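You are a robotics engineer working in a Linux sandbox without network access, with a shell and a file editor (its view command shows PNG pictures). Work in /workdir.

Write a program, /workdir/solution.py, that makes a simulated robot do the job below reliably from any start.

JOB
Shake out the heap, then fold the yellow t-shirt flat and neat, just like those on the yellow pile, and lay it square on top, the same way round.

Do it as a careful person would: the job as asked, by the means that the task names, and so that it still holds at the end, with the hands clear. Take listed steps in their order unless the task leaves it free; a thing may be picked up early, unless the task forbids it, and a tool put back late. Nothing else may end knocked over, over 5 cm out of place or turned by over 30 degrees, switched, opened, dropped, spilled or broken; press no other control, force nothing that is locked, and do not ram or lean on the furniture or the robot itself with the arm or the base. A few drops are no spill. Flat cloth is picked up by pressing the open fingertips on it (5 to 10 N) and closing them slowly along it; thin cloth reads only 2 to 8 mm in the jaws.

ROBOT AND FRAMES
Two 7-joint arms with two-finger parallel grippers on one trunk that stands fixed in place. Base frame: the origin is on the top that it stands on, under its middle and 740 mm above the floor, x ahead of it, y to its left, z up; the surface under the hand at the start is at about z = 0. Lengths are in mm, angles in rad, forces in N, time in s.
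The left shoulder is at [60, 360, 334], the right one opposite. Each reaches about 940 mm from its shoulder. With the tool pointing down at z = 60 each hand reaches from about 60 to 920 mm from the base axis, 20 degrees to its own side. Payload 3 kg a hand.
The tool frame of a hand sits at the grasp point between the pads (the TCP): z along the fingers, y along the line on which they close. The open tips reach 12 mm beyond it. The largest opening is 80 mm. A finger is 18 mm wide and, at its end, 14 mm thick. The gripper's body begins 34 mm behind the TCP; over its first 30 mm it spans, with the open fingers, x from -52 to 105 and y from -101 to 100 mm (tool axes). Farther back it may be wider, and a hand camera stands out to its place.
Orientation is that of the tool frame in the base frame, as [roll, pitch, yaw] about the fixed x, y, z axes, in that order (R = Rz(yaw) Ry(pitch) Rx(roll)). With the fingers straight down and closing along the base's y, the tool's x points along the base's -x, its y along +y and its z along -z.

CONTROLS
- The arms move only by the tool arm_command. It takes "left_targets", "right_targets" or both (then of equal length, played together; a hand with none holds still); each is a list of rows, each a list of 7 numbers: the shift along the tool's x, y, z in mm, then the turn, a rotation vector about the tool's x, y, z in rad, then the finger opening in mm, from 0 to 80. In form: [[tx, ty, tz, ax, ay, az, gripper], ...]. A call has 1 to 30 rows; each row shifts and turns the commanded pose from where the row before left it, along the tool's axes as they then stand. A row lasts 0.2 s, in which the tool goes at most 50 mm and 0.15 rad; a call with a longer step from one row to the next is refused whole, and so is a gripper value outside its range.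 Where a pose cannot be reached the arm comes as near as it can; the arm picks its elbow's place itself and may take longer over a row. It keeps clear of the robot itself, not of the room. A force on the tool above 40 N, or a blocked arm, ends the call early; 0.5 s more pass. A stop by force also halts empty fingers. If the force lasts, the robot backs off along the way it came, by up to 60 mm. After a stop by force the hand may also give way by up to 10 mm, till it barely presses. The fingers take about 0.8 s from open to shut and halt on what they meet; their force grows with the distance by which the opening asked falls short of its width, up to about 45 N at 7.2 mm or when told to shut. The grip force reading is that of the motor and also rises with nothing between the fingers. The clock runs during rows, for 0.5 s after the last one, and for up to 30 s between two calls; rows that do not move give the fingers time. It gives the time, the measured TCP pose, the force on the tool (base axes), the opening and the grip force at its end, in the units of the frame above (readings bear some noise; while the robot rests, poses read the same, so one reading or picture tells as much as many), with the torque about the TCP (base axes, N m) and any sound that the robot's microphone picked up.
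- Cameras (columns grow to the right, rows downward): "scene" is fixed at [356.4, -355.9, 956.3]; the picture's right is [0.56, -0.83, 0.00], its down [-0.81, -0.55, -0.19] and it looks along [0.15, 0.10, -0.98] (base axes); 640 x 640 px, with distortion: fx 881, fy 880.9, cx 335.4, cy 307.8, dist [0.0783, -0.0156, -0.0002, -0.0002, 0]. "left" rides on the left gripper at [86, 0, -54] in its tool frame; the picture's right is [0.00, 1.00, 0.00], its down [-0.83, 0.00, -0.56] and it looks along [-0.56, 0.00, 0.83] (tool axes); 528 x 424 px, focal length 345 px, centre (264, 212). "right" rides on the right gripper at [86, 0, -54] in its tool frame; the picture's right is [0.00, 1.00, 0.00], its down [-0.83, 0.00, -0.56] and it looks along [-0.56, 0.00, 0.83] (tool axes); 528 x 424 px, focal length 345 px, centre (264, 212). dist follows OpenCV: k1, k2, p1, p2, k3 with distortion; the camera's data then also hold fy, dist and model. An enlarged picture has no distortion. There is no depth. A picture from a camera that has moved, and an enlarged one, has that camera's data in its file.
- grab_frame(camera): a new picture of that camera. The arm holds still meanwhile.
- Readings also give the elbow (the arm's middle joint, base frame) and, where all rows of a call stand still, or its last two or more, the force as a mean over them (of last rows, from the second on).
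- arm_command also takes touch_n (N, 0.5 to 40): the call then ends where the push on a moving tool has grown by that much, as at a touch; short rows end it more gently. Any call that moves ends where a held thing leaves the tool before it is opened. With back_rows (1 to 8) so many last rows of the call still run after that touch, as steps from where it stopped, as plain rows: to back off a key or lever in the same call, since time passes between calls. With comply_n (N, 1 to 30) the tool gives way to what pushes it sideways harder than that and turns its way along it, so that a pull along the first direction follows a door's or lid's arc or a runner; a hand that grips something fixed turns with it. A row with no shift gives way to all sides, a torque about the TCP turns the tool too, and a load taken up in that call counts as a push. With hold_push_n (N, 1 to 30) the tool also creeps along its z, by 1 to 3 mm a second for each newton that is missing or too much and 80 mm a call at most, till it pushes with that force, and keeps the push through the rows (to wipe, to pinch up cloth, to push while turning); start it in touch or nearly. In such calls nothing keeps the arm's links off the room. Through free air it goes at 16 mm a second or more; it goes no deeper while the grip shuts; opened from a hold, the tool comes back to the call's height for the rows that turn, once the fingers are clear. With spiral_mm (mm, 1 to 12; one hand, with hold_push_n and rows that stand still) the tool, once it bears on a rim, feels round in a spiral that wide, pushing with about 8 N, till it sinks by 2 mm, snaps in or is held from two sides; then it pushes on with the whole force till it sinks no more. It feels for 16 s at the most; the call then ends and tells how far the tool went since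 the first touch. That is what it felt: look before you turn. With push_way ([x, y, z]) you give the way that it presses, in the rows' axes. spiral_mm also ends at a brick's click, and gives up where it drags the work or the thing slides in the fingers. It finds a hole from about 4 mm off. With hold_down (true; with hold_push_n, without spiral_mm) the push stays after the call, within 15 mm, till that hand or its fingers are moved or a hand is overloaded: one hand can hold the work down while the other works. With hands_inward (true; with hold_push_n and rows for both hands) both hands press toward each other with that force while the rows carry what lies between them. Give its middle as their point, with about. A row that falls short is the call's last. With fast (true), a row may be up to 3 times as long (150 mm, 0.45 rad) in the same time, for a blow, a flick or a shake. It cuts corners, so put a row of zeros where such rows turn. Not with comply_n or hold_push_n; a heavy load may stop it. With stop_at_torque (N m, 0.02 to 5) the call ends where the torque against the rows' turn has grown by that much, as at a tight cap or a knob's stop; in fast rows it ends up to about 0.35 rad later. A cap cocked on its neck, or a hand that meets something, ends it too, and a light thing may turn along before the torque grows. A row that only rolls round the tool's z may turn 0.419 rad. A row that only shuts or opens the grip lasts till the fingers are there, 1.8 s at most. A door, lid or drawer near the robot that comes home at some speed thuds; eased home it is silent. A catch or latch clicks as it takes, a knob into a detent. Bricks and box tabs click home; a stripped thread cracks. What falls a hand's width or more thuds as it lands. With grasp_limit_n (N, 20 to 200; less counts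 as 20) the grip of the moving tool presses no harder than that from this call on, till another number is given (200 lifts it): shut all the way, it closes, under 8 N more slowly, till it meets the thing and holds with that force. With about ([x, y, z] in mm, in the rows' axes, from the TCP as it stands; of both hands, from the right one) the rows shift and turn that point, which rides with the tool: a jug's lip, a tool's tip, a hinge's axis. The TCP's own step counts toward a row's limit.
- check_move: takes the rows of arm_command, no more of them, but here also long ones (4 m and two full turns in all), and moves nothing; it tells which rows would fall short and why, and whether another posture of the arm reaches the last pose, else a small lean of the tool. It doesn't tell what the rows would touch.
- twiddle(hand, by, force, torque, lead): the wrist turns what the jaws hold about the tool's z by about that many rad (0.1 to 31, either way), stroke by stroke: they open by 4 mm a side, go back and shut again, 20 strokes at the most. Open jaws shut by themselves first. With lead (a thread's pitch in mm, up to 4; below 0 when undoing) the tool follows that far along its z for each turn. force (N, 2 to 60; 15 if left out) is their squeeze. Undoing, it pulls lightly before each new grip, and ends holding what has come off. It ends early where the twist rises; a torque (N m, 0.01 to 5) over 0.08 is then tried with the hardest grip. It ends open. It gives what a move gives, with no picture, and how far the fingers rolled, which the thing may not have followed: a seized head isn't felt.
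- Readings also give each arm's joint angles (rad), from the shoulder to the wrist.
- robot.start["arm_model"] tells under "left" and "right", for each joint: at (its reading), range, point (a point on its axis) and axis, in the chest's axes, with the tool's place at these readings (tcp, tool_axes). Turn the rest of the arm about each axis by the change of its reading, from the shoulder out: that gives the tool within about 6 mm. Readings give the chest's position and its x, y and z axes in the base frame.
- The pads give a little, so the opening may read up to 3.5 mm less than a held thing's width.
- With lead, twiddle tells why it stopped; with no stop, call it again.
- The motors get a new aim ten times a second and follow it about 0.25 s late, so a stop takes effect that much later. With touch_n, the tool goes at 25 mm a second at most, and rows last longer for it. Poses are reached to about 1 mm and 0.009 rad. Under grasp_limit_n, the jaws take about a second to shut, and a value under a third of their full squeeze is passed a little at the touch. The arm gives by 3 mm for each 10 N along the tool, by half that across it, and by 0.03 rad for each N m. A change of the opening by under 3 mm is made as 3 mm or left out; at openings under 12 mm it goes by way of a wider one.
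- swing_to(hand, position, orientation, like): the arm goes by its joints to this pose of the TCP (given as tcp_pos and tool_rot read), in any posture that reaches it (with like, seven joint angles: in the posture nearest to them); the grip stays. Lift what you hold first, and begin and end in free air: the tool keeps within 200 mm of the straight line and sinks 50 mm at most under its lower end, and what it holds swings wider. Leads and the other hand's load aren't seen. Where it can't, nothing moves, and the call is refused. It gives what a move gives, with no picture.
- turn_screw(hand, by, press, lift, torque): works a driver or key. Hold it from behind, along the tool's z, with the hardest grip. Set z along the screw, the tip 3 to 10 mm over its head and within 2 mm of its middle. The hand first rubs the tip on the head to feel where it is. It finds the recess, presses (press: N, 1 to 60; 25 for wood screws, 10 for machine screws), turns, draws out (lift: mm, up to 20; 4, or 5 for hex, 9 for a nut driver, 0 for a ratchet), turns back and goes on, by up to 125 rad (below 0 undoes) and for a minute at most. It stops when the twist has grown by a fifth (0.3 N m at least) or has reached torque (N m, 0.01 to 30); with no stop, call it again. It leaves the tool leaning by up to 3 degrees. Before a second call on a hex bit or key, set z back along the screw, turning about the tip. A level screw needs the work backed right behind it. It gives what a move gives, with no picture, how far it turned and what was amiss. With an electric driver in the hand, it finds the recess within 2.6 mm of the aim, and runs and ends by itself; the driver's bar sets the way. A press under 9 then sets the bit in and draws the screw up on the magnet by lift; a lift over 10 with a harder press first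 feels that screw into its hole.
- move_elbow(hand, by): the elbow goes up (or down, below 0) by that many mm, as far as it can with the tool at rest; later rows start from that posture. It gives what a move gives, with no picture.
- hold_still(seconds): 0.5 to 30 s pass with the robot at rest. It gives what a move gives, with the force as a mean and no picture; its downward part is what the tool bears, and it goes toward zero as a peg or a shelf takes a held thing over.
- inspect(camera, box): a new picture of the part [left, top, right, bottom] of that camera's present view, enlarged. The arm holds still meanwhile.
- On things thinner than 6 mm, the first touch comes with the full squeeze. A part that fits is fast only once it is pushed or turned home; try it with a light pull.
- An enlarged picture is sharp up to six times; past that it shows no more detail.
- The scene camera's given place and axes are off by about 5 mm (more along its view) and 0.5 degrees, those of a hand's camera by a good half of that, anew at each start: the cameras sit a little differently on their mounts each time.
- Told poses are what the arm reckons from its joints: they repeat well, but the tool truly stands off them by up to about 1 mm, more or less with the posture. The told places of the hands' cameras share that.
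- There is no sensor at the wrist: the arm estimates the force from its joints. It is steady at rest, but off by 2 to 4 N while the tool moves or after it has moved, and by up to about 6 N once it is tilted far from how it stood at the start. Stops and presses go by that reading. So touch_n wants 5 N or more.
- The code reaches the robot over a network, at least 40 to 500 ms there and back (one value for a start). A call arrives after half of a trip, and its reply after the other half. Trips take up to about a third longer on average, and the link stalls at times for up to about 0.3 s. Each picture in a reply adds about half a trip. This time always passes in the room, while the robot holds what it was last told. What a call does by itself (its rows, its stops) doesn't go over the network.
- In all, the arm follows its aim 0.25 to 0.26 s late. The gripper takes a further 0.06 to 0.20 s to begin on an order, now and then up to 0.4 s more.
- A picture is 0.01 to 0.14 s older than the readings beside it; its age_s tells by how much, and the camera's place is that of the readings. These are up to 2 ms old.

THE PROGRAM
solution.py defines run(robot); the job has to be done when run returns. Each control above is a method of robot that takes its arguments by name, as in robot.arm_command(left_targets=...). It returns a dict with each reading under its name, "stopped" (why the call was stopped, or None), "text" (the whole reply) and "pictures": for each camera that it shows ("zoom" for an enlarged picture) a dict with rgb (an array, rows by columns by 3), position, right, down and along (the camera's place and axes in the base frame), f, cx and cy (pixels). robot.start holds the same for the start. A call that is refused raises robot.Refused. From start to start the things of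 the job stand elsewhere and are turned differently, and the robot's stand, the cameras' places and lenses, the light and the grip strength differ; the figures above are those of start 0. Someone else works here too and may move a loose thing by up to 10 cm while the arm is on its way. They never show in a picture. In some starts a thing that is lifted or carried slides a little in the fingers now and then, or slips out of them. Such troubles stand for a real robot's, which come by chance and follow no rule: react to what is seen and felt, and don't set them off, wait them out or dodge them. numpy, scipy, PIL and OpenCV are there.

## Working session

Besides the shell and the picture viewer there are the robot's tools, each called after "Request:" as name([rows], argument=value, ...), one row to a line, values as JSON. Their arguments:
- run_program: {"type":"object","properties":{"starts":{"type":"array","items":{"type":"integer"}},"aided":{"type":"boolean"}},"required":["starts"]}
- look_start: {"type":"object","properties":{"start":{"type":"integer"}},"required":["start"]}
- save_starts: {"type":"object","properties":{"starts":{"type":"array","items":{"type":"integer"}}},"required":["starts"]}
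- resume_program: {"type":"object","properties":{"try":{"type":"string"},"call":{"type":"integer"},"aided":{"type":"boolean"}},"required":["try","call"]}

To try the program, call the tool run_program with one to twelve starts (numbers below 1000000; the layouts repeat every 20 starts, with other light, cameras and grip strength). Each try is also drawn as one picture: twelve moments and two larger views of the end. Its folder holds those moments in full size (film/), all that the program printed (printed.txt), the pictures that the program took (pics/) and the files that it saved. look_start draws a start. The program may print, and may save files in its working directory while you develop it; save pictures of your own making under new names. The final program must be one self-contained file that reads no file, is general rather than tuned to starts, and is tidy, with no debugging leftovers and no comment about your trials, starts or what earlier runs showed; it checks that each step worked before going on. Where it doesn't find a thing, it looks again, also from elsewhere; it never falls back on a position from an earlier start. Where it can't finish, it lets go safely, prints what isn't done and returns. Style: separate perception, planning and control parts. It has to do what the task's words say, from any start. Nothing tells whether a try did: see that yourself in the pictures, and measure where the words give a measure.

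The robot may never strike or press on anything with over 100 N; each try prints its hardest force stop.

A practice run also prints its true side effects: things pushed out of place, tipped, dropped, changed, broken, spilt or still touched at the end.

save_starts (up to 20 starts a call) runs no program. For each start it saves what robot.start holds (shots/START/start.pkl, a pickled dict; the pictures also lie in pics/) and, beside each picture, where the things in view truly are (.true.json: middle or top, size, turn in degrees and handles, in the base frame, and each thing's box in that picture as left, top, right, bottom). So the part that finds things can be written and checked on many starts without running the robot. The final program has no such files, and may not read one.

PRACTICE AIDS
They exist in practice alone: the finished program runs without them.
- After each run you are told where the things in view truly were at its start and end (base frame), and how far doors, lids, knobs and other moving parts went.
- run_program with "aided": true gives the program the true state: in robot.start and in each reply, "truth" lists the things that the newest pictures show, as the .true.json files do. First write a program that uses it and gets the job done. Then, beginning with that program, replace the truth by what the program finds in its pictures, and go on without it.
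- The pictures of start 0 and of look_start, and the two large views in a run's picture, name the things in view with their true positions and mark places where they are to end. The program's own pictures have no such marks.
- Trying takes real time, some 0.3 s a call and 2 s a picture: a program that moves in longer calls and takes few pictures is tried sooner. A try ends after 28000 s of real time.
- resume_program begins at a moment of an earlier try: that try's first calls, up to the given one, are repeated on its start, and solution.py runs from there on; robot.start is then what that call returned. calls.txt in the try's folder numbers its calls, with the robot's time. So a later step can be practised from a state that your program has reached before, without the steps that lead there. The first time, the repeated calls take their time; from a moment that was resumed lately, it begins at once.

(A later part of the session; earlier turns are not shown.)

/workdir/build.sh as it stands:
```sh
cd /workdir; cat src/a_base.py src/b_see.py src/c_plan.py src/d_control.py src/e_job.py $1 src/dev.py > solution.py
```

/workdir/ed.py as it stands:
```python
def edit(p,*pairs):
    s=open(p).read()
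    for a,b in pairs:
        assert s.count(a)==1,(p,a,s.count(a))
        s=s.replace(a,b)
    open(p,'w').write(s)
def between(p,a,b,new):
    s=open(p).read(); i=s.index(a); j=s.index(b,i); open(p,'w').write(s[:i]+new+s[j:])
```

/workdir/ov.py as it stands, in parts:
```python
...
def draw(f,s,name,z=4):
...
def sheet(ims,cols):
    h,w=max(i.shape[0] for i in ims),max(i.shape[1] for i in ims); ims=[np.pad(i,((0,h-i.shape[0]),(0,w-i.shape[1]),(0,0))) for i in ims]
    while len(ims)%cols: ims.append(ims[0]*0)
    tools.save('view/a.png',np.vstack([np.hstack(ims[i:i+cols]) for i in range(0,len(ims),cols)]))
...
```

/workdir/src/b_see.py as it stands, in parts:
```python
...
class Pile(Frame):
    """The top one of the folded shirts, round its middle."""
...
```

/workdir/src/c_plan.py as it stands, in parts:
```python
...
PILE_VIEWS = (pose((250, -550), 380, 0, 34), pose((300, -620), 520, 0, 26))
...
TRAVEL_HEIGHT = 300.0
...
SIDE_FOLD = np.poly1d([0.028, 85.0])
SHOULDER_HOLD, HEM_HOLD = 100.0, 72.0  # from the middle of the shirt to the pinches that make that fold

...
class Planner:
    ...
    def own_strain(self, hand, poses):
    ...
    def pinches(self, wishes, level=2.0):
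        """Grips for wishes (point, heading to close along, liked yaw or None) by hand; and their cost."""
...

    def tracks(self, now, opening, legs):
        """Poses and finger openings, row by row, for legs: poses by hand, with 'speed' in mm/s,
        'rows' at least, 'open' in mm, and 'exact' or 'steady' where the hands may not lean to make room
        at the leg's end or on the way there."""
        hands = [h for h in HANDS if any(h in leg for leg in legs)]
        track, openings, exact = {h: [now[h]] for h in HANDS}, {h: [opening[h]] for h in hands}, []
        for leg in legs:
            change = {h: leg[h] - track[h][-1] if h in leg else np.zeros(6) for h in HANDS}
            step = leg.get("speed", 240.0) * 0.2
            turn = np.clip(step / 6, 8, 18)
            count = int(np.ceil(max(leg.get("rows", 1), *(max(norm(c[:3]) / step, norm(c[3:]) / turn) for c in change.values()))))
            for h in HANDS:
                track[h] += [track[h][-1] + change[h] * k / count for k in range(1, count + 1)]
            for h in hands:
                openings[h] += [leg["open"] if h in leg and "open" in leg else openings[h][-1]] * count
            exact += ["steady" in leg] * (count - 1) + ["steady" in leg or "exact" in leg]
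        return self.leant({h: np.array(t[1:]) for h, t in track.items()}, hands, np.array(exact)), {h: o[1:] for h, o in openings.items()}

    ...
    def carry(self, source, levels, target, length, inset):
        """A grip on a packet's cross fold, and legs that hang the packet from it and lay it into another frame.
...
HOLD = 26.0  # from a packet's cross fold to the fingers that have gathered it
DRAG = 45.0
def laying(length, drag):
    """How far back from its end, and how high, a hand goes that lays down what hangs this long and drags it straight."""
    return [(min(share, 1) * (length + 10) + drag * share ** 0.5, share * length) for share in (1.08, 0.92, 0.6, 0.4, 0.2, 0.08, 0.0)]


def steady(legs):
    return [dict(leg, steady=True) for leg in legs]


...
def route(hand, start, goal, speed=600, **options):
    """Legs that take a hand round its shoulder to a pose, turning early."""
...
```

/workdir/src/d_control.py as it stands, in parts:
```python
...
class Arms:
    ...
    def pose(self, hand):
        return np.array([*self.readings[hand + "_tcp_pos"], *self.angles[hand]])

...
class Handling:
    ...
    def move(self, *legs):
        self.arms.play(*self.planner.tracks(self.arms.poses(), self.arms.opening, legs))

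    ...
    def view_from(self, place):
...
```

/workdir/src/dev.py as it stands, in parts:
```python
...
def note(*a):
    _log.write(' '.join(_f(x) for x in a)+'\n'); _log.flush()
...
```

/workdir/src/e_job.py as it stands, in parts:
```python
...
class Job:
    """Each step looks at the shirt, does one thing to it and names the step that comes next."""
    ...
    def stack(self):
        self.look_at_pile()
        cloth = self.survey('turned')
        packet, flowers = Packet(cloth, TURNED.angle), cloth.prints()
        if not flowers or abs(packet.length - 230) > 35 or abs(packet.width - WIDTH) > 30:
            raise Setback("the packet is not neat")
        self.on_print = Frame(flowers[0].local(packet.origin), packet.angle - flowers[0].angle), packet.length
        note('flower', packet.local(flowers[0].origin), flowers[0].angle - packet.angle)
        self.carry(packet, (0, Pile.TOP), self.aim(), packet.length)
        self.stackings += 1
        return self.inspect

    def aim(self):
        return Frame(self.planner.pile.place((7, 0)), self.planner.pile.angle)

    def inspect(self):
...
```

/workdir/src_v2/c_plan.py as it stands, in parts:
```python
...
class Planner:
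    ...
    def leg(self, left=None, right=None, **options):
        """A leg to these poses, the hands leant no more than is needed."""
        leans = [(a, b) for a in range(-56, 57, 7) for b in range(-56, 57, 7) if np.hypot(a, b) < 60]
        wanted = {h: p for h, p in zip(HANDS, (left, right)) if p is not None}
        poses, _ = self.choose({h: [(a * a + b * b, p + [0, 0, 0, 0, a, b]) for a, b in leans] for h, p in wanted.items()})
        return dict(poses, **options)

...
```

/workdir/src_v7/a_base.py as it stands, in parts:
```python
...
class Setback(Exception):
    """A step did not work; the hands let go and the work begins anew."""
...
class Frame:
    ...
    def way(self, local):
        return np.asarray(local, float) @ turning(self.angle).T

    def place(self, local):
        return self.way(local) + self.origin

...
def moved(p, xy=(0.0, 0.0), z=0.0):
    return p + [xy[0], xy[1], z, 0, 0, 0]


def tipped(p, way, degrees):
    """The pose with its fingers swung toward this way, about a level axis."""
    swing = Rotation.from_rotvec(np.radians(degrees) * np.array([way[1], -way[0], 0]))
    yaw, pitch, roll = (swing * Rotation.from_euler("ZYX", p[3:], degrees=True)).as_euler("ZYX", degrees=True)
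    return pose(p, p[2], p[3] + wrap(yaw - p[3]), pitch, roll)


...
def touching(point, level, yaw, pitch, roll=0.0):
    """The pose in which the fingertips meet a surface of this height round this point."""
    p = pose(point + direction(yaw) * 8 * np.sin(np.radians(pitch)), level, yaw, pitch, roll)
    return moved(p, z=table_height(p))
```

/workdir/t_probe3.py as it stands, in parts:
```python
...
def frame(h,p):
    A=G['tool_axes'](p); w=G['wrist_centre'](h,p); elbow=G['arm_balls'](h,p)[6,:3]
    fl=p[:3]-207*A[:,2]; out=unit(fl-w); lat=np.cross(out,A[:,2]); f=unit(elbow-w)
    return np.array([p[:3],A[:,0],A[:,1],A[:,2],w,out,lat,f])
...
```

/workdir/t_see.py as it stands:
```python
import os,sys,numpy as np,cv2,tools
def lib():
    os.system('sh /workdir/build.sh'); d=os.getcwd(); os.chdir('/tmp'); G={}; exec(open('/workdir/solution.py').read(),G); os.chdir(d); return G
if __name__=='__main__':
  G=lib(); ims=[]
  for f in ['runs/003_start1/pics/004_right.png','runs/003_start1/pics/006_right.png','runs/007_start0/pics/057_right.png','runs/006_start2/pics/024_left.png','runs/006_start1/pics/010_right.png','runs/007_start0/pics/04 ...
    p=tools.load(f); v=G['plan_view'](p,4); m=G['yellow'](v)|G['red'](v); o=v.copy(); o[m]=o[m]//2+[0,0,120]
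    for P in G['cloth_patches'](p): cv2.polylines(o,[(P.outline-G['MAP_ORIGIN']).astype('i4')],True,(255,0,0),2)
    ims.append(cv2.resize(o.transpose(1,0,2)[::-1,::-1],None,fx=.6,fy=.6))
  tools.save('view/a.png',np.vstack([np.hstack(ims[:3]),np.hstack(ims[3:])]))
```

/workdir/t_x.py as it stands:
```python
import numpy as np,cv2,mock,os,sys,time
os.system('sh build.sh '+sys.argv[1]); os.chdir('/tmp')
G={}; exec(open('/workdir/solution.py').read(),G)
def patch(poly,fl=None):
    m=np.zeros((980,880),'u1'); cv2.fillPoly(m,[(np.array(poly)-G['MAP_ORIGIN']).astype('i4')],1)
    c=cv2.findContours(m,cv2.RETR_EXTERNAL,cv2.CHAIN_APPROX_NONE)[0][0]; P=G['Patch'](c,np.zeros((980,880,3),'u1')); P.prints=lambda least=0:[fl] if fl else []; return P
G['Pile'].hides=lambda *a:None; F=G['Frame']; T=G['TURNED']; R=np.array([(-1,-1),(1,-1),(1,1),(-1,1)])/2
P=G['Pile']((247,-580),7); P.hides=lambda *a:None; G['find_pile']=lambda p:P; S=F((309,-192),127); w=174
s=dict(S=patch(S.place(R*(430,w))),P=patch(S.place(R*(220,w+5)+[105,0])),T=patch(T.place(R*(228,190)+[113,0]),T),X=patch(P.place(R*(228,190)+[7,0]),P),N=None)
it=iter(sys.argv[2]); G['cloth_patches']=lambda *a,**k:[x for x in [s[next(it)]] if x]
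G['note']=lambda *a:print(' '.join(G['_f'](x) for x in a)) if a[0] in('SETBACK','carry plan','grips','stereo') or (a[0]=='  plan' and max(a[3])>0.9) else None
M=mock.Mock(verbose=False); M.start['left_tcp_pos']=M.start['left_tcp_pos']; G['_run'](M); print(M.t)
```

```bash
cd /workdir; cat runs/027_start42/log.txt; ls runs/027_start42/pics runs/027_start42/film; cat mont.py; cat ov.py | head -40
```

```text
14:30:45
===== 1.40 -20 60 18 24
  plan 19 strain [0.00 0.00 0.00 0.16 0.00 0.00 0.33] at 2 lean [13.18 13.46]
 #1 t=310.2/5  l[479 230 422] w80.0 F[2, -2, -1] q3=-0.1 e[23 382 658] r[430 -240 500] w79.8 F[-2, 1, 2] q3=0.2 e[95 -343 658] 
 #2 TRUE right [[445 -226 2.00] [502 -335 2.00] [420 -241 23] [443 -323 11.00]] [495 -244 2.00] 0.29 39 box [[273 -285 19.00] [349 -424 31] [535 -335 7.00] [445 -175 8.00]]
look turned 42956
packet [405 -308] 28 size 238 191 out 10.53 full 0.94
grips {right:[317 -358 23 -62 24 9.00]}
  plan 10 strain [0.71 0.00 0.00 0.00] at 8 lean [11.64]
 #3 t=314.1/11  r[319 -362 27] w59.8 F[-2, 0, 3] q3=0.1 e[199 -373 629] 
 #4 t=315.7/21 PUSH r[318 -359 22] w59.8 F[-2, 1, 4] q3=0.1 e[206 -373 626] 
 #5 t=317.4/30 PUSH r[318 -357 21] w59.8 F[-2, -1, 12] q3=0.1 e[208 -372 625] 
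 #6 t=319.8/44 PUSH r[318 -356 18.20] w3.6 F[-1, 0, 7] q3=0.1 e[212 -372 623] 
  plan 18 strain [0.20 0.00 0.00 0.00] at 0 lean [0.00]
 #7 t=324.1/70  r[480 -271 287] w3.5 F[-1, 1, 2] q3=-0.0 e[134 -354 652] 
 #8 TRUE right [[454 -248 79] [458 -321 89] [476 -223 128] [460 -310 137]] [478 -261 59] 0.10 297 box [[427 -206 250] [459 -351 106] [535 -320 273] [484 -176 84]]
  plan 21 strain [0.00 0.00 0.62 0.00] at 3 lean [0.00]
 #9 t=329.1/100  r[392 -308 72] w3.5 F[-1, 2, 3] q3=-0.0 e[177 -351 639] 
 #10 TRUE right [[519 -220 3.00] [528 -299 1.00] [508 -216 26] [508 -293 12.00]] [560 -230 2.00] 0.25 82 box [[347 -244 49] [414 -381 45] [594 -326 7.00] [507 -153 6.00]]
  plan 4 strain [0.15 0.00 0.00 0.00] at 3 lean [0.00]
 #11 t=330.8/111  r[332 -330 28] w3.5 F[0, 2, 3] q3=0.1 e[202 -353 628] 
  plan 5 strain [0.75 0.00 0.00 0.00] at 2 lean [11.59]
 #12 t=332.9/120  r[308 -338 122] w25.5 F[-2, 1, 2] q3=-0.1 e[93 -368 659] 
===== 1.40 -20 60 18 24
  plan 11 strain [0.26 0.00 0.00 0.00] at 0 lean [10.18]
 #13 t=335.9/122  r[430 -240 501] w80.0 F[-1, 1, 2] q3=-0.0 e[97 -352 658] 
 #14 TRUE right [[484 -236 2.00] [488 -319 2.00] [456 -235 28] [468 -312 14.00]] [519 -253 2.00] 0.28 40 box [[294 -254 21] [348 -405 32] [545 -348 9.00] [471 -170 4.00]]
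look turned 41708
packet [418 -297] 21 size 235 186 out 7.92 full 0.95
grips {right:[327 -337 23 -69 24 9.00]}
  plan 10 strain [0.66 0.00 0.00 0.00] at 8 lean [11.59]
 #15 t=339.7/128  r[328 -339 28] w60.1 F[-2, 1, 2] q3=-0.1 e[201 -350 628] 
 #16 t=341.3/136 PUSH r[328 -336 23] w60.1 F[-2, 0, 1] q3=-0.1 e[208 -347 625] 
 #17 t=343.0/145 PUSH r[328 -336 21] w60.1 F[-1, -2, 7] q3=-0.1 e[210 -346 624] 
 #18 t=349.2/186 PUSH r[328 -334 18.00] w3.8 F[-2, 1, 9] q3=-0.1 e[214 -346 622] 
  plan 18 strain [0.05 0.00 0.00 0.00] at 0 lean [0.00]
 #19 t=353.5/212  r[499 -271 286] w3.6 F[-1, 1, 1] q3=-0.2 e[146 -353 649] 
 #20 TRUE right [[496 -245 82] [473 -305 96] [511 -226 124] [481 -298 133]] [515 -263 61] 0.09 298 box [[452 -200 267] [476 -333 104] [548 -321 277] [500 -174 84]]
  plan 20 strain [0.00 0.00 0.49 0.00] at 3 lean [0.00]
 #21 t=358.4/247  r[393 -308 71] w3.6 F[0, 0, 3] q3=-0.2 e[178 -345 638] 
 #22 TRUE right [[531 -224 2.00] [528 -294 1.00] [509 -217 27] [512 -288 15.00]] [565 -234 2.00] 0.25 84 box [[355 -224 56] [424 -381 47] [594 -328 9.00] [516 -154 7.00]]
  plan 4 strain [0.12 0.00 0.00 0.00] at 3 lean [0.00]
 #23 t=360.1/266  r[333 -329 29] w3.6 F[0, 1, 3] q3=-0.1 e[201 -342 628] 
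  plan 5 strain [0.73 0.00 0.00 0.00] at 2 lean [11.47]
 #24 t=362.2/281  r[310 -337 122] w25.7 F[-1, 1, 2] q3=-0.2 e[91 -376 659] 
  plan 10 strain [0.38 0.00 0.00 0.00] at 0 lean [8.19]
 #25 t=365.1/284  r[430 -240 502] w80.0 F[0, 0, 4] q3=-0.2 e[99 -357 658] 
 #26 TRUE right [[487 -244 2.00] [481 -308 1.00] [460 -237 27] [467 -307 15.00]] [521 -257 2.00] 0.28 41 box [[294 -249 22] [345 -402 33] [545 -350 8.00] [470 -171 5.00]]
look turned 41537
packet [419 -295] 18.43 size 235 188 out 6.96 full 0.94
runs/027_start42/film:
00_214s.png
01_231s.png
02_244s.png
03_244s.png
04_264s.png
05_282s.png
06_299s.png
07_316s.png
08_333s.png
09_333s.png
10_354s.png
11_365s.png

runs/027_start42/pics:
134_right.json
134_right.png
141_right.json
141_right.png
143_right.json
143_right.png
148_right.json
148_right.png
155_right.json
155_right.png
157_right.json
157_right.png
161_right.json
161_right.png
import sys,glob,cv2,numpy as np,os
def tile(files,cols,size,out,gain=1.25):
    ims=[]
    for f in files:
        im=cv2.imread(f); h,w=im.shape[:2]; k=min(size[0]/w,size[1]/h)
        im=cv2.resize(im,(int(w*k),int(h*k)),interpolation=cv2.INTER_AREA if k<1 else cv2.INTER_CUBIC)
        t=np.zeros((size[1],size[0],3),'u1'); t[:im.shape[0],:im.shape[1]]=np.clip(im*gain,0,255)
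        p=f.split('/'); cv2.putText(t,(p[1].split('start')[-1] if len(p)>2 else '')+':'+p[-1][:-4],(3,15),0,0.5,(255,0,255),1 if size[0]<300 else 2)
        ims.append(t)
    while len(ims)%cols: ims.append(np.zeros_like(ims[0]))
    cv2.imwrite(out,np.vstack([np.hstack(ims[i:i+cols]) for i in range(0,len(ims),cols)]))
if __name__=='__main__':
    cols=int(sys.argv[1]); s=[int(x) for x in sys.argv[2].split('x')]; s=s*2 if len(s)==1 else s
    files=[f for f in sys.argv[3:] if '/000_' not in f]
    tile(files,cols,s,'view/a.png'); print(len(files))
"""ov.py cols scale run:start:name[:index] ...: surveys drawn in the LAY frame"""
import sys,numpy as np,cv2,tools,seq
from t_see import lib
G=lib(); G['note']=lambda *a:None; L=G['LAY']; P=G['FLAT']
def cloth(p): return [q for q in G['cloth_patches'](p,4) if q.inside.mean(0)[1]>-480][0]
def draw(f,s,name,z=4):
    F,A,C={'turned':(G['TURNED'],(-50,270),(-140,140)),'packet':(L,(170,490),(-140,140)),'strip':(L,(-50,480),(-140,150)),'diag':(L,(-110,520),(-290,190)),'cone':(L,(-130,520),(-230,190))}.get(name,(L,(-60,480),(-290,170)))
    p=tools.load(f); a,c=np.meshgrid(np.arange(A[1],A[0],-s),np.arange(C[0],C[1],s)); xy=F.place(np.dstack([a,c]))
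    u,v,_=tools.project(p,np.dstack([xy,np.full(a.shape,z)])); im=cv2.remap(p['rgb'],u.astype('f4'),v.astype('f4'),cv2.INTER_CUBIC)
    im=np.clip(im*(220./np.percentile(im[...,0],97)),0,255).astype('u1')
    px=lambda q:np.column_stack([(A[1]-q[:,0])/s,(q[:,1]-C[0])/s]).round().astype('i4')
    if name=='line':
        sh=G['best_fit'](cloth(p),P,G['FAR_PART'],L,70)
        cv2.polylines(im,[px(L.local(sh.place(P.corners)))],True,(255,0,0),1)
    q=f.split('/'); cv2.putText(im,q[1].split('start')[-1]+':'+q[-1][:3],(3,im.shape[0]-6),0,0.5,(255,0,255),2)
    return im
def sheet(ims,cols):
    h,w=max(i.shape[0] for i in ims),max(i.shape[1] for i in ims); ims=[np.pad(i,((0,h-i.shape[0]),(0,w-i.shape[1]),(0,0))) for i in ims]
    while len(ims)%cols: ims.append(ims[0]*0)
    tools.save('view/a.png',np.vstack([np.hstack(ims[i:i+cols]) for i in range(0,len(ims),cols)]))
if __name__=='__main__':
    cols,s=int(sys.argv[1]),float(sys.argv[2]); ims=[]
    for a in sys.argv[3:]:
        run,ks,names,*i=a.split(':')
        for k in ks.split(','):
            fs=[(n,f) for n,f in seq.looks(f'runs/{run}_start{k}') if n in names.split(',')]
            ims+=[draw(f,s,n) for n,f in (fs if not i else fs[int(i[0]):int(i[1]) if len(i)>1 and i[1] else None] if len(i)>1 else [fs[int(i[0])]])]
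    sheet(ims,cols)
```

View /workdir/runs/027_start42/film.png

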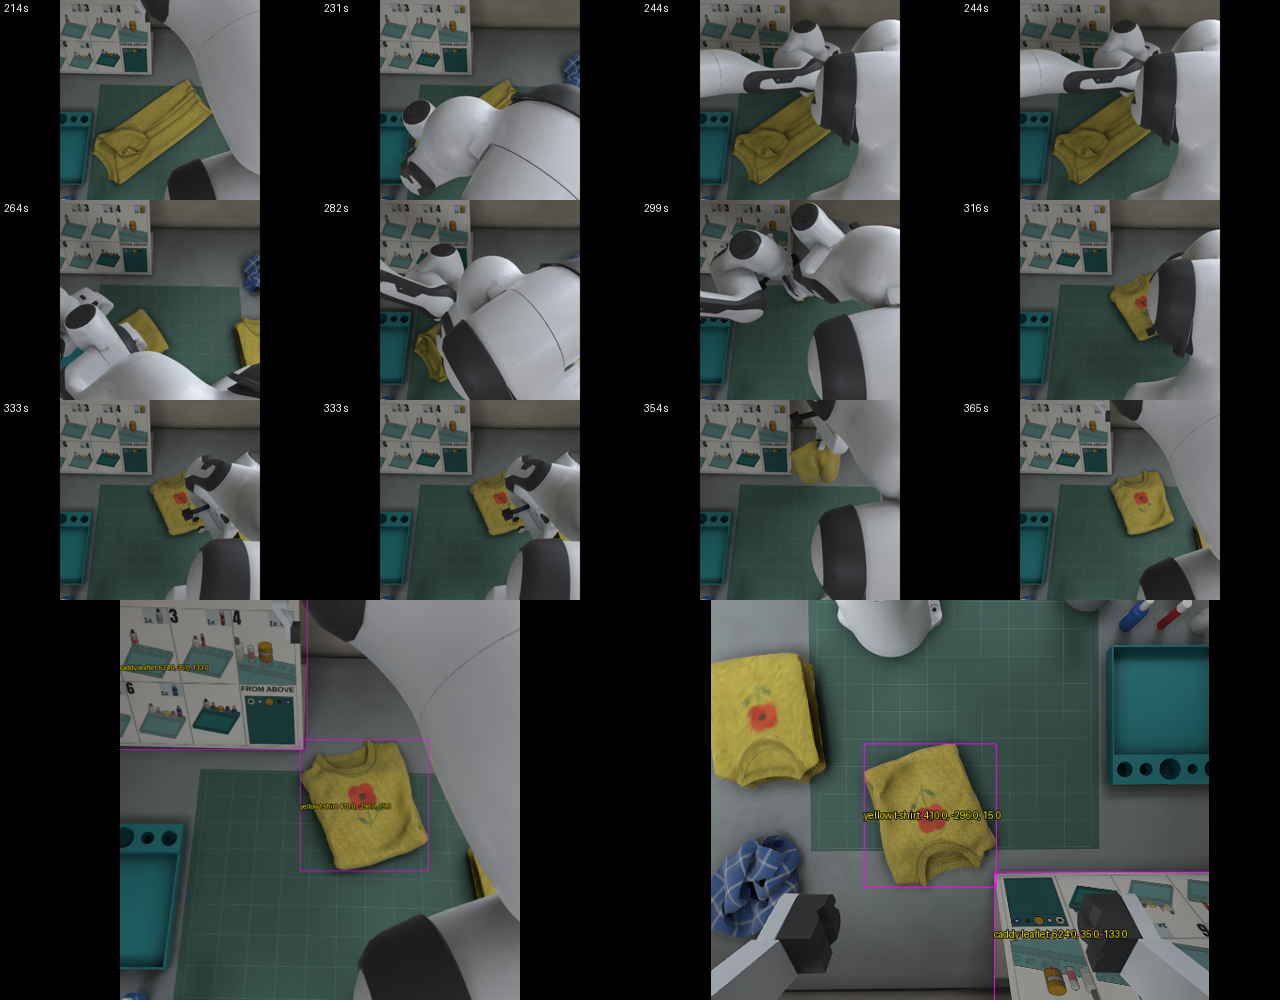

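```bash
cd /workdir; P=runs/027_start42/pics; python3 mont.py 4 400x322 $P/134_right.png $P/141_right.png $P/143_right.png $P/148_right.png $P/155_right.png $P/157_right.png $P/161_right.png runs/027_start42/film/10_354s.png; cp view/a.png view/b.png; python3 - <<'E'
import ov
P='runs/027_start42/pics/'
ov.sheet([ov.draw(P+f'{k}_right.png',0.65,'turned',15) for k in (134,148,161)],3)
E
```

```text
8
```

View /workdir/view/b.png

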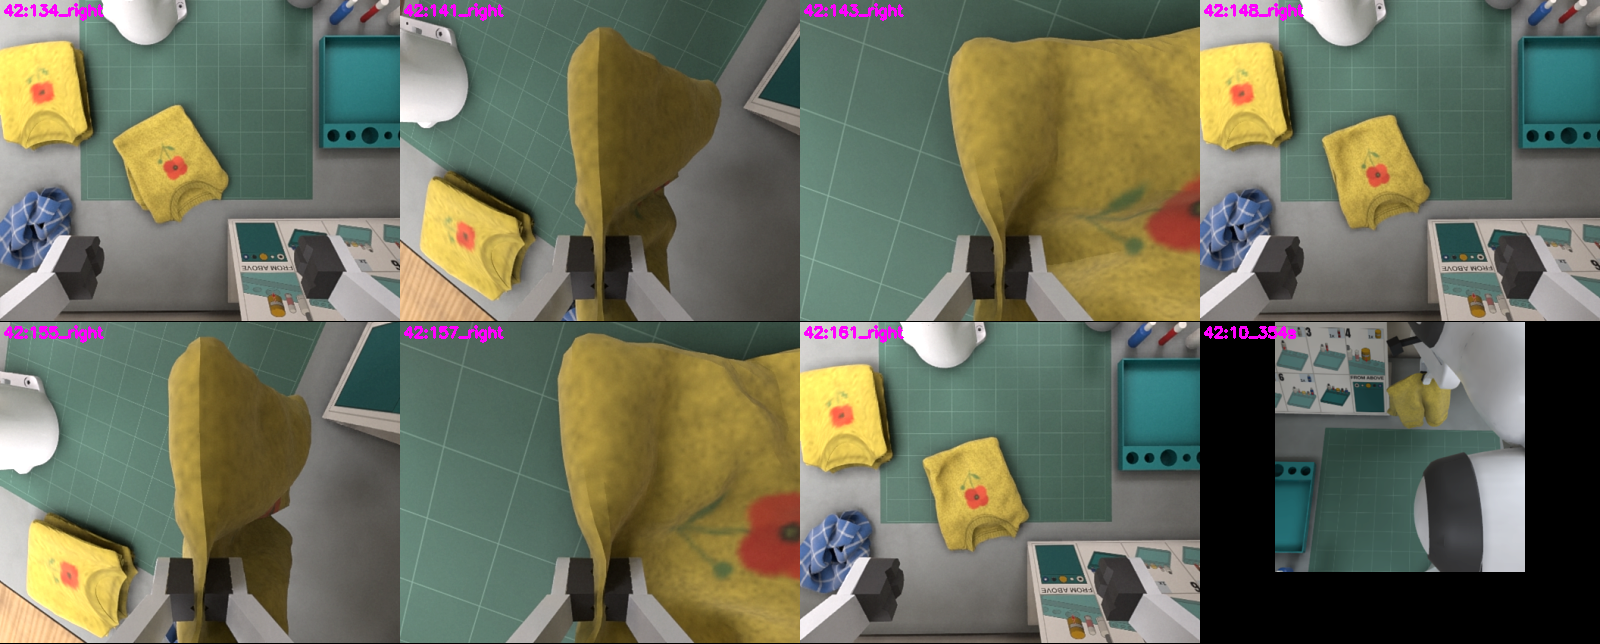

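View /workdir/view/a.png

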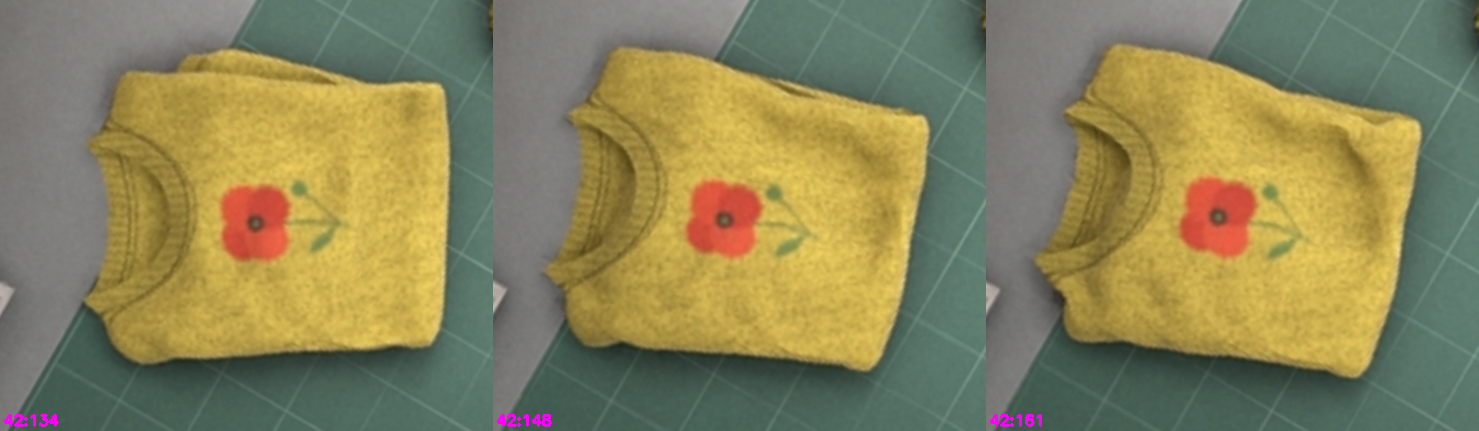

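```bash
cd /workdir; cat t_back.py; cat ed.py; cat x/back.py; cat mock.py | head -80
```

```text
import numpy as np,cv2,mock,os,sys,time
os.system('sh build.sh'); os.chdir('/tmp')
G={}; exec(open('/workdir/solution.py').read(),G)
def patch(poly,fl=None):
    m=np.zeros((980,880),'u1'); cv2.fillPoly(m,[(np.array(poly)-G['MAP_ORIGIN']).astype('i4')],1)
    c=cv2.findContours(m,cv2.RETR_EXTERNAL,cv2.CHAIN_APPROX_NONE)[0][0]; P=G['Patch'](c,np.zeros((980,880,3),'u1')); P.prints=lambda least=0:[fl] if fl else []; return P
F=G['Frame']; T=G['TURNED']; R=np.array([(-1,-1),(1,-1),(1,1),(-1,1)])/2
for (pc,hd),(o,a,w) in list(zip((((250,-575),7),((102,-553),11),((103,-566),-4),((190,-576),-10)),(((309,-192),127,174),((325,-210),121,165),((300,-205),131,190),((330,-190),125,160))))[:int(sys.argv[1])]:
  P=G['Pile'](pc,hd); P.hides=lambda *a:None; G['find_pile']=lambda p:P; S=F(o,a)
  it=iter([patch(S.place(R*(430,w))),patch(S.place(R*(220,w+5)+[105,0])),patch(T.place(R*(228,190)+[113,0]),T)]); G['cloth_patches']=lambda *a,**k:[next(it)]
  G['note']=lambda *a:print(' '.join(G['_f'](x) for x in a)) if len(sys.argv)>2 or a[0] in('SETBACK','carry plan','grips') or (a[0]=='  plan' and max(a[3])>0.7) else None
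  M=mock.Mock(verbose=len(sys.argv)>2); J=G['Job'](M); J.planner.pile=P; J.hands.clear()
  try: J.fold_in_half(); J.turn_face_up(); J.stack()
  except G['Setback'] as e: print('SETBACK',e)
  print()
def edit(p,*pairs):
    s=open(p).read()
    for a,b in pairs:
        assert s.count(a)==1,(p,a,s.count(a))
        s=s.replace(a,b)
    open(p,'w').write(s)
def between(p,a,b,new):
    s=open(p).read(); i=s.index(a); j=s.index(b,i); open(p,'w').write(s[:i]+new+s[j:])

def run(robot):
    job = Job(robot)
    job.look_at_pile()
    move = job.hands.move
    def split(*legs):
        k = [i for i, l in enumerate(legs) if l.get('rows', 0) >= 3]
        if not k: return move(*legs)
        move(*legs[:k[0] + 1])
        for c in ('left', 'right'): job.arms.picture(c)
        move(*legs[k[0] + 1:])
    job.hands.move = split
    job.fold_in_half()
    job.turn_face_up()
    job.stack()
    job.stackings = 5
    job.inspect()
"""Kinematics-only stand-in for the robot, to check paths offline."""
import numpy as np,kin,copy
from scipy.spatial.transform import Rotation as Rot
def segd(a,b,c,d):
    s=np.linspace(0,1,9)[:,None]; P=a+(b-a)*s; Q=c+(d-c)*s
    return np.linalg.norm(P[:,None]-Q[None],axis=2).min()
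class Mock:
    class Refused(Exception): pass
    def __init__(s,pics=None,verbose=True):
        s.A={'left':kin.L,'right':kin.Rr}; s.q={h:a.q0.copy() for h,a in s.A.items()}; s.w={h:80. for h in s.A}; s.t=0
        s.cmd={h:s.A[h].fk(s.q[h])[:2] for h in s.A}; s.start=s.read(); s.pics=pics; s.verbose=verbose; s.bad=0
    def read(s):
        r={'t':s.t,'stopped':None,'text':''}
        for h in s.A:
            p,R,_,_=s.A[h].fk(s.q[h]); r[h+'_tcp_pos']=p.tolist(); r[h+'_tool_rot']=Rot.from_matrix(R).as_euler('xyz').tolist()
            r[h+'_gripper_width']=max(s.w[h],5.); r[h+'_ft_force']=[0,0,8]; r[h+'_joint angles']=s.q[h].tolist(); r[h+'_elbow']=s.A[h].fk(s.q[h])[2][3].tolist()
        return r
    def caps(s,h):
        p,R,P,_=s.A[h].fk(s.q[h]); z=R[:,2]
        return [(P[0]*[1,1,0],P[0],80),(P[0],P[3],75),(P[3],P[4],55),(P[4],p-207*z,48),(p-230*z,p-100*z,45),(p-66*z-70*R[:,1],p-66*z+70*R[:,1],34),(p-60*z,p-60*z+85*R[:,0],25)]
    def arm_command(s,left_targets=None,right_targets=None,fast=False,**kw):
        T={h:t for h,t in(('left',left_targets),('right',right_targets)) if t}; n=len(next(iter(T.values()))); assert n<=30
        err={h:0 for h in T}; mar={h:(9,0) for h in T}; gap=(1e9,); own={h:1e9 for h in T}; jump=0
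        for i in range(n):
            for h in T:
                r=T[h][i]; k=3 if fast else 1
                assert np.linalg.norm(r[:3])<=50*k and np.linalg.norm(r[3:6])<=.15*k and 0<=r[6]<=80,r
                p,R=s.cmd[h]; p=p+R@r[:3]; R=R@Rot.from_rotvec(r[3:6]).as_matrix(); s.cmd[h]=(p,R); s.w[h]=r[6]
                q0=s.q[h]; s.q[h],ep,er=s.A[h].ik(p,R,s.q[h],25); err[h]=max(err[h],ep,er*200); jump=max(jump,np.abs(s.q[h]-q0).max())
                m=np.minimum(s.q[h]-s.A[h].lim[:,0],s.A[h].lim[:,1]-s.q[h]); mar[h]=min(mar[h],(round(m.min(),2),int(m.argmin())+1))
                C=s.caps(h); own[h]=min(own[h],min(segd(a[0],a[1],b[0],b[1])-a[2]-b[2] for a in C[:2] for b in C[4:]))
            Cl,Cr=s.caps('left'),s.caps('right')
            gap=min(gap,min((round(segd(a[0],a[1],b[0],b[1])-a[2]-b[2]),i,ia,ib) for ia,a in enumerate(Cl) for ib,b in enumerate(Cr)))
        s.t+=n*.2+.5
        flag=max(err.values())>3 or min(m[0] for m in mar.values())<0.05 or gap[0]<12 or min(own.values())<20
        s.bad+=flag
        if s.verbose or flag: print('BAD ' if flag else '    ','t=%.1f'%s.t,n,{h[0]:(s.cmd[h][0].round().astype(int).tolist(),'err %.0f'%err[h],'mar %.2f j%d'%mar[h],'own %.0f'%own[h],'q3 %.1f'%s.q[h][2]) for h in T},'gap',gap,'jump %.2f'%jump)
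        return s.read()
    def grab_frame(s,camera): return {'pictures':{camera:None}}
    def swing_to(s,hand,position,orientation,like):
        R=Rot.from_euler('xyz',orientation).as_matrix(); q,ep,er=s.A[hand].ik(np.array(position),R,like,60)
        print('   SWING',hand,s.q[hand].round(2),'->',q.round(2)); s.q[hand]=q; s.cmd[hand]=(np.array(position),R); s.t+=2
        return s.read()
```

```bash
cd /workdir; cp -r src src_v8; python3 - <<'E'
from ed import *
between('src/c_plan.py','    def carry(self','\n\nHOLD = ','''    def carry(self, source, levels, target, length, inset):
        """A grip on a packet's cross fold, and legs that peel the packet up by it and lay it into another frame.
        The fingers trail behind the hand, or the corners would swing under. Sideways the hand keeps one lean from
        first to last, the least that the arm needs: a change would set the packet askew."""
        plans, forward = [], (source.way((1, 0)), target.way((1, 0)))
        for trail, pitch in product((20, 14, 8), range(0, 43, 3)):
            spot = source.place((inset - length / 2, 0))
            grip, upright = (touching(spot, levels[0] + 8, source.angle - 90, pitch, scoop) for scoop in (9.0, 0.0))
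            lift = [tipped(moved(upright, forward[0] * min(1.4 * rise, 185), rise), forward[0], -min(20, rise / 3)) for rise in (16, 40, 80, 120, 200)]
            lay = [tipped(touching(target.place((HOLD - length / 2 + back, 0)), levels[1] + 14 + rise, target.angle - 90, pitch),
                          forward[1], -trail * min(1, rise / length)) for back, rise in laying(length - HOLD, DRAG)]
            hanging = [pose(p, TRAVEL_HEIGHT, *p[3:]) for p in (lift[-1], lay[0])]
            legs = ([dict(right=p) for p in lift + hanging[:1]] + route("right", *hanging, speed=200) + [dict(right=lay[0]), dict(right=lay[0], rows=4)]
                    + [dict(right=p, speed=130) for p in lay[1:]])
            off = moved(lay[-1], -24 * forward[1], 50)
            strains = self.own_strain("right", np.array([grip, off] + [leg["right"] for leg in legs]))[0]
            plans.append((max(strains.max(), 0.8), pitch - 2 * trail, grip, steady(legs), strains))
        strain, pitch, grip, legs, strains = min(plans, key=lambda plan: plan[:2])
        note('carry plan', strain, pitch, grip, legs[-8]['right'], legs[-1]['right'], strains.argmax(0), strains.max(0))
        if strain > 1.25:
            raise Setback("no way to carry the packet")
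        return {"right": grip}, legs
''')
E
python3 t_back.py 4
```

```text
   SWING right [-0.3  -0.16  0.48  1.76  0.18  2.1   0.2 ] -> [ 0.11 -0.14  0.11  1.76  0.15  2.09  0.25]
grips {left:[490 -304 16.78 -131 -22 0.00] right:[370 -396 16.48 37 18.00 0.00]}
  plan 15 strain [0.00 0.59 0.57 0.67 0.00 0.00 1.06] at 10 lean [0.00 0.00]
BAD  t=18.1 5 {'l': ([271, -12, 135], 'err 0', 'mar 0.36 j4', 'own 238', 'q3 0.1'), 'r': ([149, -101, 134], 'err 0', 'mar 0.09 j4', 'own 103', 'q3 0.4')} gap (10, 1, 2, 4) jump 0.25
grips {left:[366 -139 23 -143 -22 -6.00] right:[246 -229 23 37 22 6.00]}
  plan 20 strain [0.00 0.00 0.00 0.74 0.00 0.00 0.87] at 19 lean [3.72 4.75]
  plan 41 strain [0.00 0.00 0.82 0.82 0.00 0.00 0.85] at 0 lean [0.00 0.00]
  plan 5 strain [0.00 0.00 0.00 0.57 0.00 0.84 0.31] at 2 lean [13.79 19.84]
   SWING left [ 0.69 -0.4  -0.33  2.24 -0.13  1.29 -0.11] -> [ 0.3  -0.38 -0.    2.24 -0.    1.28 -0.22]
   SWING right [-0.34 -0.16  0.52  1.76  0.19  2.1   0.2 ] -> [ 0.11 -0.14  0.11  1.76  0.15  2.09  0.25]
carry plan 0.80 -16 [336 -347 23 -60 24 9.00] [427 -556 290 -91 23 -21] [169 -588 71 -83 24 -0.00] [1 0 6] [0.58 0.00 0.02]
grips {right:[336 -347 23 -60 24 9.00]}

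   SWING right [-0.3  -0.16  0.48  1.76  0.18  2.1   0.2 ] -> [ 0.11 -0.14  0.11  1.76  0.15  2.09  0.25]
grips {left:[472 -312 16.78 -137 -22 0.00] right:[351 -386 16.48 31 18.00 0.00]}
  plan 18 strain [0.00 0.75 0.13 0.36 0.00 0.00 0.70] at 17 lean [10.08 5.92]
  plan 15 strain [0.00 0.69 0.00 0.75 0.00 0.00 1.15] at 10 lean [0.00 0.00]
  plan 6 strain [0.00 0.00 0.00 0.75 0.00 0.00 0.80] at 2 lean [4.68 4.78]
grips {left:[384 -165 23 -149 -22 -6.00] right:[262 -239 23 31 22 6.00]}
  plan 18 strain [0.00 0.00 0.00 0.58 0.00 0.00 1.00] at 17 lean [12.28 8.41]
  plan 41 strain [0.00 0.00 1.04 0.65 0.00 0.00 0.98] at 27 lean [0.00 0.00]
  plan 5 strain [0.00 0.00 0.00 0.59 0.00 0.90 0.33] at 2 lean [15.17 20]
   SWING left [ 0.68 -0.4  -0.33  2.24 -0.13  1.29 -0.11] -> [ 0.3  -0.38 -0.    2.24 -0.    1.28 -0.22]
   SWING right [-0.36 -0.16  0.54  1.76  0.19  2.11  0.19] -> [ 0.11 -0.14  0.11  1.76  0.15  2.09  0.25]
carry plan 0.80 -7 [336 -348 23 -60 33 9.00] [278 -523 291 -91 31 -22] [23 -573 71 -79 33 0.00] [16 0 0] [0.76 0.00 0.00]
grips {right:[336 -348 23 -60 33 9.00]}
  plan 44 strain [0.76 0.00 0.00 0.00] at 39 lean [0.00]

   SWING right [-0.3  -0.16  0.48  1.76  0.18  2.1   0.2 ] -> [ 0.11 -0.14  0.11  1.76  0.15  2.09  0.25]
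grips {left:[498 -302 16.78 -127 -22 0.00] right:[373 -412 16.48 41 18.00 0.00]}
  plan 18 strain [0.00 0.61 1.09 0.15 0.00 0.00 0.33] at 16 lean [6.97 4.48]
  plan 15 strain [0.00 0.53 1.08 1.33 0.00 0.00 0.90] at 13 lean [0.00 0.00]
   SWING left [ 0.65 -0.4  -0.3   2.24 -0.12  1.29 -0.12] -> [ 0.3  -0.38 -0.    2.24 -0.    1.28 -0.22]
grips {left:[359 -142 23 -139 -22 -6.00] right:[233 -252 23 41 22 6.00]}
  plan 20 strain [0.00 0.00 0.00 1.21 0.00 0.00 0.67] at 19 lean [4.89 10.83]
BAD  t=25.8 20 {'l': ([361, -141, 28], 'err 0', 'mar 0.75 j4', 'own 273', 'q3 0.1'), 'r': ([235, -251, 28], 'err 0', 'mar 0.02 j4', 'own 48', 'q3 0.3')} gap (37, 16, 4, 3) jump 0.42
BAD  t=27.3 5 {'l': ([361, -141, 28], 'err 0', 'mar 1.07 j2', 'own 330', 'q3 0.1'), 'r': ([235, -251, 28], 'err 0', 'mar 0.02 j4', 'own 48', 'q3 0.2')} gap (53, 1, 2, 4) jump 0.01
BAD  t=28.2 2 {'l': ([361, -141, 28], 'err 0', 'mar 1.07 j2', 'own 330', 'q3 0.1'), 'r': ([235, -251, 28], 'err 0', 'mar 0.02 j4', 'own 48', 'q3 0.2')} gap (53, 0, 2, 4) jump 0.01
  plan 38 strain [0.00 0.00 0.64 1.30 0.00 0.00 0.65] at 0 lean [0.00 0.00]
BAD  t=34.7 30 {'l': ([401, -207, 136], 'err 0', 'mar 0.78 j6', 'own 296', 'q3 -0.1'), 'r': ([485, -355, 136], 'err 0', 'mar 0.01 j4', 'own 55', 'q3 -0.1')} gap (55, 0, 2, 4) jump 0.21
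   SWING left [ 0.74 -0.41 -0.38  2.24 -0.15  1.29 -0.09] -> [ 0.3  -0.38 -0.    2.24 -0.    1.28 -0.22]
   SWING right [-0.38 -0.16  0.55  1.76  0.19  2.11  0.19] -> [ 0.11 -0.14  0.11  1.76  0.15  2.09  0.25]
carry plan 0.80 -7 [336 -348 23 -60 33 9.00] [281 -583 291 -106 31 -22] [21 -565 71 -94 33 0.00] [17 0 0] [0.62 0.00 0.00]
grips {right:[336 -348 23 -60 33 9.00]}

   SWING right [-0.3  -0.16  0.48  1.76  0.18  2.1   0.2 ] -> [ 0.11 -0.14  0.11  1.76  0.15  2.09  0.25]
grips {left:[492 -300 16.78 -133 -22 0.00] right:[381 -379 16.48 35 18.00 0.00]}
  plan 18 strain [0.00 0.70 0.66 0.25 0.00 0.00 0.67] at 17 lean [7.15 8.94]
  plan 15 strain [0.00 0.63 0.54 0.31 0.00 0.00 1.13] at 10 lean [0.00 0.00]
BAD  t=16.6 15 {'l': ([314, -44, 41], 'err 0', 'mar 0.54 j2', 'own 291', 'q3 0.1'), 'r': ([201, -121, 40], 'err 0', 'mar 0.14 j4', 'own 94', 'q3 0.3')} gap (6, 13, 2, 4) jump 0.18
  plan 5 strain [0.00 0.00 0.00 0.36 0.00 0.00 0.76] at 0 lean [4.36 3.05]
BAD  t=18.1 5 {'l': ([300, -25, 135], 'err 0', 'mar 0.44 j4', 'own 263', 'q3 0.1'), 'r': ([188, -102, 134], 'err 0', 'mar 0.14 j4', 'own 116', 'q3 0.4')} gap (4, 2, 2, 4) jump 0.17
grips {left:[384 -143 23 -145 -22 -6.00] right:[271 -222 23 35 22 6.00]}
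  plan 20 strain [0.00 0.00 0.00 0.51 0.00 0.00 0.98] at 19 lean [3.08 3.41]
  plan 41 strain [0.00 0.00 1.10 0.26 0.00 0.00 0.96] at 27 lean [0.00 0.00]
  plan 5 strain [0.00 0.00 0.00 0.61 0.00 0.95 0.34] at 2 lean [15.98 21]
   SWING left [ 0.65 -0.4  -0.3   2.24 -0.12  1.29 -0.12] -> [ 0.3  -0.38 -0.    2.24 -0.    1.28 -0.22]
   SWING right [-0.37 -0.16  0.54  1.76  0.19  2.11  0.19] -> [ 0.11 -0.14  0.11  1.76  0.15  2.09  0.25]
carry plan 0.80 -7 [336 -348 23 -60 33 9.00] [365 -611 291 -112 31 -22] [109 -566 71 -100 33 0.00] [1 0 0] [0.79 0.00 0.00]
grips {right:[336 -348 23 -60 33 9.00]}
  plan 5 strain [0.75 0.00 0.00 0.00] at 2 lean [7.32]
```

```bash
cd /workdir; python3 - <<'E'
from ed import *
edit('src/c_plan.py',('''    def tracks(self''','''    def pats(self, frame, spots, level):
        """Legs that press the right hand's open fingertips down to this level on both sides of each spot."""
        legs = []
        for spot in spots:
            low = self.pinches({"right": (frame.place(spot), frame.angle, frame.angle - 90)}, level)[0]["right"]
            high = moved(low, z=45)
            legs += [dict(right=high, speed=400, open=80, exact=True), *steady([dict(right=low, speed=120), dict(right=low, rows=2), dict(right=high)])]
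        return legs

    def tracks(self'''),
('''SHOULDER_HOLD, HEM_HOLD =''','''PATS = [(-40, -62), (-40, 0), (-40, 62), (0, 35), (0, -35), (35, -62), (35, 62)]  # from the middle of the packet
SHOULDER_HOLD, HEM_HOLD ='''))
edit('src/e_job.py',('''        self.stackings += 1
        return self.inspect
''','''        self.stackings += 1
        with suppress(Setback):
            self.hands.move(*self.planner.pats(self.aim(), PATS, Pile.TOP + 10))
        return self.inspect
'''))
E
cat > x/fin.py <<'E'

def run(robot):
    job = Job(robot); H=job.hands
    V1,V2=PILE_VIEWS[0],moved(PILE_VIEWS[0],(90,0))
    pats=job.planner.pats
    def looking(*a):
        H.view_from(V1); H.view_from(V2); note('stereo')
        return pats(*a)
    job.planner.pats=looking
    job.stack()
    H.view_from(V1); H.view_from(V2); note('stereo')
    job.stackings=5
    job.inspect()
E
python3 t_x.py x/fin.py TNX;  sh build.sh x/fin.py; cat hm.py; cat pv.py
```

```text
   SWING right [-0.34 -0.16  0.52  1.76  0.19  2.1   0.2 ] -> [ 0.11 -0.14  0.11  1.76  0.15  2.09  0.25]
carry plan 0.80 -19 [336 -347 23 -60 21 9.00] [424 -561 290 -90 19.79 -20] [166 -593 71 -83 21 0.00] [1 0 6] [0.76 0.00 0.18]
grips {right:[336 -347 23 -60 21 9.00]}
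stereo
stereo
"""height map by plane sweep: hm(files, centre, angle, zs)"""
import sys,numpy as np,cv2,tools
from ov import sheet
from pv import pile
def hm(fs,c,a,zs,s=1.0):
    a=np.radians(a); R=np.array([[np.cos(a),-np.sin(a)],[np.sin(a),np.cos(a)]])
    ac,al=np.meshgrid(np.arange(130,-130,-s),np.arange(150,-140,-s)); xy=np.dstack([al,ac])@R.T+c
    P=[tools.load(f) for f in fs]; G=[np.log(p['rgb'][...,:2].astype('f4').sum(2)+10) for p in P]; sc=[]
    B=lambda x,k:cv2.GaussianBlur(x,(0,0),k)
    for z in zs:
        W=[]
        for p,g in zip(P,G):
            u,v,_=tools.project(p,np.dstack([xy,np.full(ac.shape,z)])); w=cv2.remap(g,u.astype('f4'),v.astype('f4'),cv2.INTER_CUBIC); w=B(w,0.8)-B(w,3.5); W.append(w/np.sqrt(B(w*w,4)+1e-5))
        sc.append(sum(B(W[i]*W[j],5) for i in range(len(W)) for j in range(i)))
    sc=np.array(sc); H=cv2.medianBlur(zs[sc.argmax(0)].astype('f4'),5)
    u,v,_=tools.project(P[0],np.dstack([xy,H])); im=cv2.remap(P[0]['rgb'],u.astype('f4'),v.astype('f4'),cv2.INTER_CUBIC)
    im=np.clip(im*(225./np.percentile(im[...,0],97)),0,255).astype('u1')
    col=cv2.applyColorMap(np.clip((H-zs[0])*255/(zs[-1]-zs[0]),0,255).astype('u1'),cv2.COLORMAP_TURBO)[...,::-1].copy()
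    col=cv2.resize(col,None,fx=1.5,fy=1.5)
    for i in range(25,H.shape[0]-20,30):
        for j in range(25,H.shape[1]-20,30): cv2.putText(col,'%d'%H[i,j],(int(j*1.5)-8,int(i*1.5)+4),0,0.4,(0,0,0),1)
    return [cv2.resize(im,None,fx=1.5,fy=1.5),col]
if __name__=='__main__':
    ims=[]
    for a in sys.argv[1:]:
        d,ks=a.split(':'); d='runs/'+d; x,y,h=pile(d); ims+=hm([f'{d}/pics/{k}_right.png' for k in ks.split(',')],(x,y),h,np.arange(30,95,1.))
    sheet(ims,4)
"""pv.py cols scale z file...: plan views round the pile"""
import sys,numpy as np,cv2,tools,json,glob,re
from ov import sheet
def pile(d):
    for l in open(d+'/log.txt'):
        if l.startswith('pile [[['): m=re.findall(r'\[\[(-?[\d.]+) (-?[\d.]+)\] (-?[\d.]+) ([\d.]+)\]',l)
    return [float(x) for x in max(m,key=lambda q:float(q[3]))[:3]]
def draw(f,s,z):
    x,y,a=pile(f.split('/pics')[0]); a=np.radians(a); R=np.array([[np.cos(a),-np.sin(a)],[np.sin(a),np.cos(a)]])
    c,al=np.meshgrid(np.arange(140,-140,-s),np.arange(165,-150,-s)); xy=np.dstack([al,c])@R.T+[x,y]
    p=tools.load(f); u,v,_=tools.project(p,np.dstack([xy,np.full(c.shape,z)])); im=cv2.remap(p['rgb'],u.astype('f4'),v.astype('f4'),cv2.INTER_CUBIC)
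    im=np.clip(im*(225./np.percentile(im[...,0],97)),0,255).astype('u1')
    q=np.array([(-108.5,-94.5),(120.5,-94.5),(120.5,94.5),(-108.5,94.5)])
    cv2.polylines(im,[np.column_stack([(140-q[:,1])/s,(165-q[:,0])/s]).round().astype('i4')],True,(0,0,255),1)
    t=f.split('/'); cv2.putText(im,t[1].split('start')[-1]+':'+t[-1][:3],(3,im.shape[0]-6),0,0.5,(255,0,255),2); return im
if __name__=='__main__': sheet([draw(f,float(sys.argv[2]),float(sys.argv[3]) ) for f in sys.argv[4:]],int(sys.argv[1]))
Traceback (most recent call last):
  File "/workdir/t_x.py", line 12, in <module>
    M=mock.Mock(verbose=False); M.start['left_tcp_pos']=M.start['left_tcp_pos']; G['_run'](M); print(M.t)
                                                                                 ~~~~~~~~~^^^
  File "<string>", line 1130, in run
  File "<string>", line 1111, in inspect
Setback: the packet does not lie square
```

Request:
resume_program(try="026_start42", call=99, aided=true)

```text
start 42: the program ran to its end; ended at 362 s after 25 calls; force stops 0; side effects: none; picture: runs/028_start42/film.png
truly, at the start (base frame, mm): yellow t-shirt middle [311.0, -352.0, 32.0], its own corners (two of the hem, then the upper outer ends) [[315.0, -431.0, 1.0], [306.0, -359.0, 1.0], [409.0, -303.0, 1.0], [234.0, -407.0, 1.0]], the middle of its top edge [333.0, -268.0, 5.0], 20% lying open; caddy leaflet middle [624.0, 35.0, 133.0], turned -90.0 degrees; checked cloth middle [545.0, -605.0, 18.0], its own corners [[558.0, -573.0, 1.0], [453.0, -569.0, 37.0], [486.0, -541.0, 25.0], [600.0, -737.0, 6.0]], 30% lying open; folded yellow t-shirt middle [252.0, -580.0, 31.0], turned -83.0 degrees; folded yellow t-shirt middle [263.0, -571.0, 10.0], turned -86.0 degrees
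truly, at the end (base frame, mm): yellow t-shirt middle [247.0, -581.0, 54.0], its own corners (two of the hem, then the upper outer ends) [[330.0, -530.0, 44.0], [314.0, -609.0, 48.0], [302.0, -529.0, 63.0], [292.0, -614.0, 54.0]], the middle of its top edge [367.0, -563.0, 41.0], 28% lying open; folded yellow t-shirt middle [252.0, -580.0, 31.0], turned -83.0 degrees; folded yellow t-shirt middle [263.0, -571.0, 10.0], turned -86.0 degrees; caddy leaflet middle [624.0, 35.0, 133.0], turned -90.0 degrees
```

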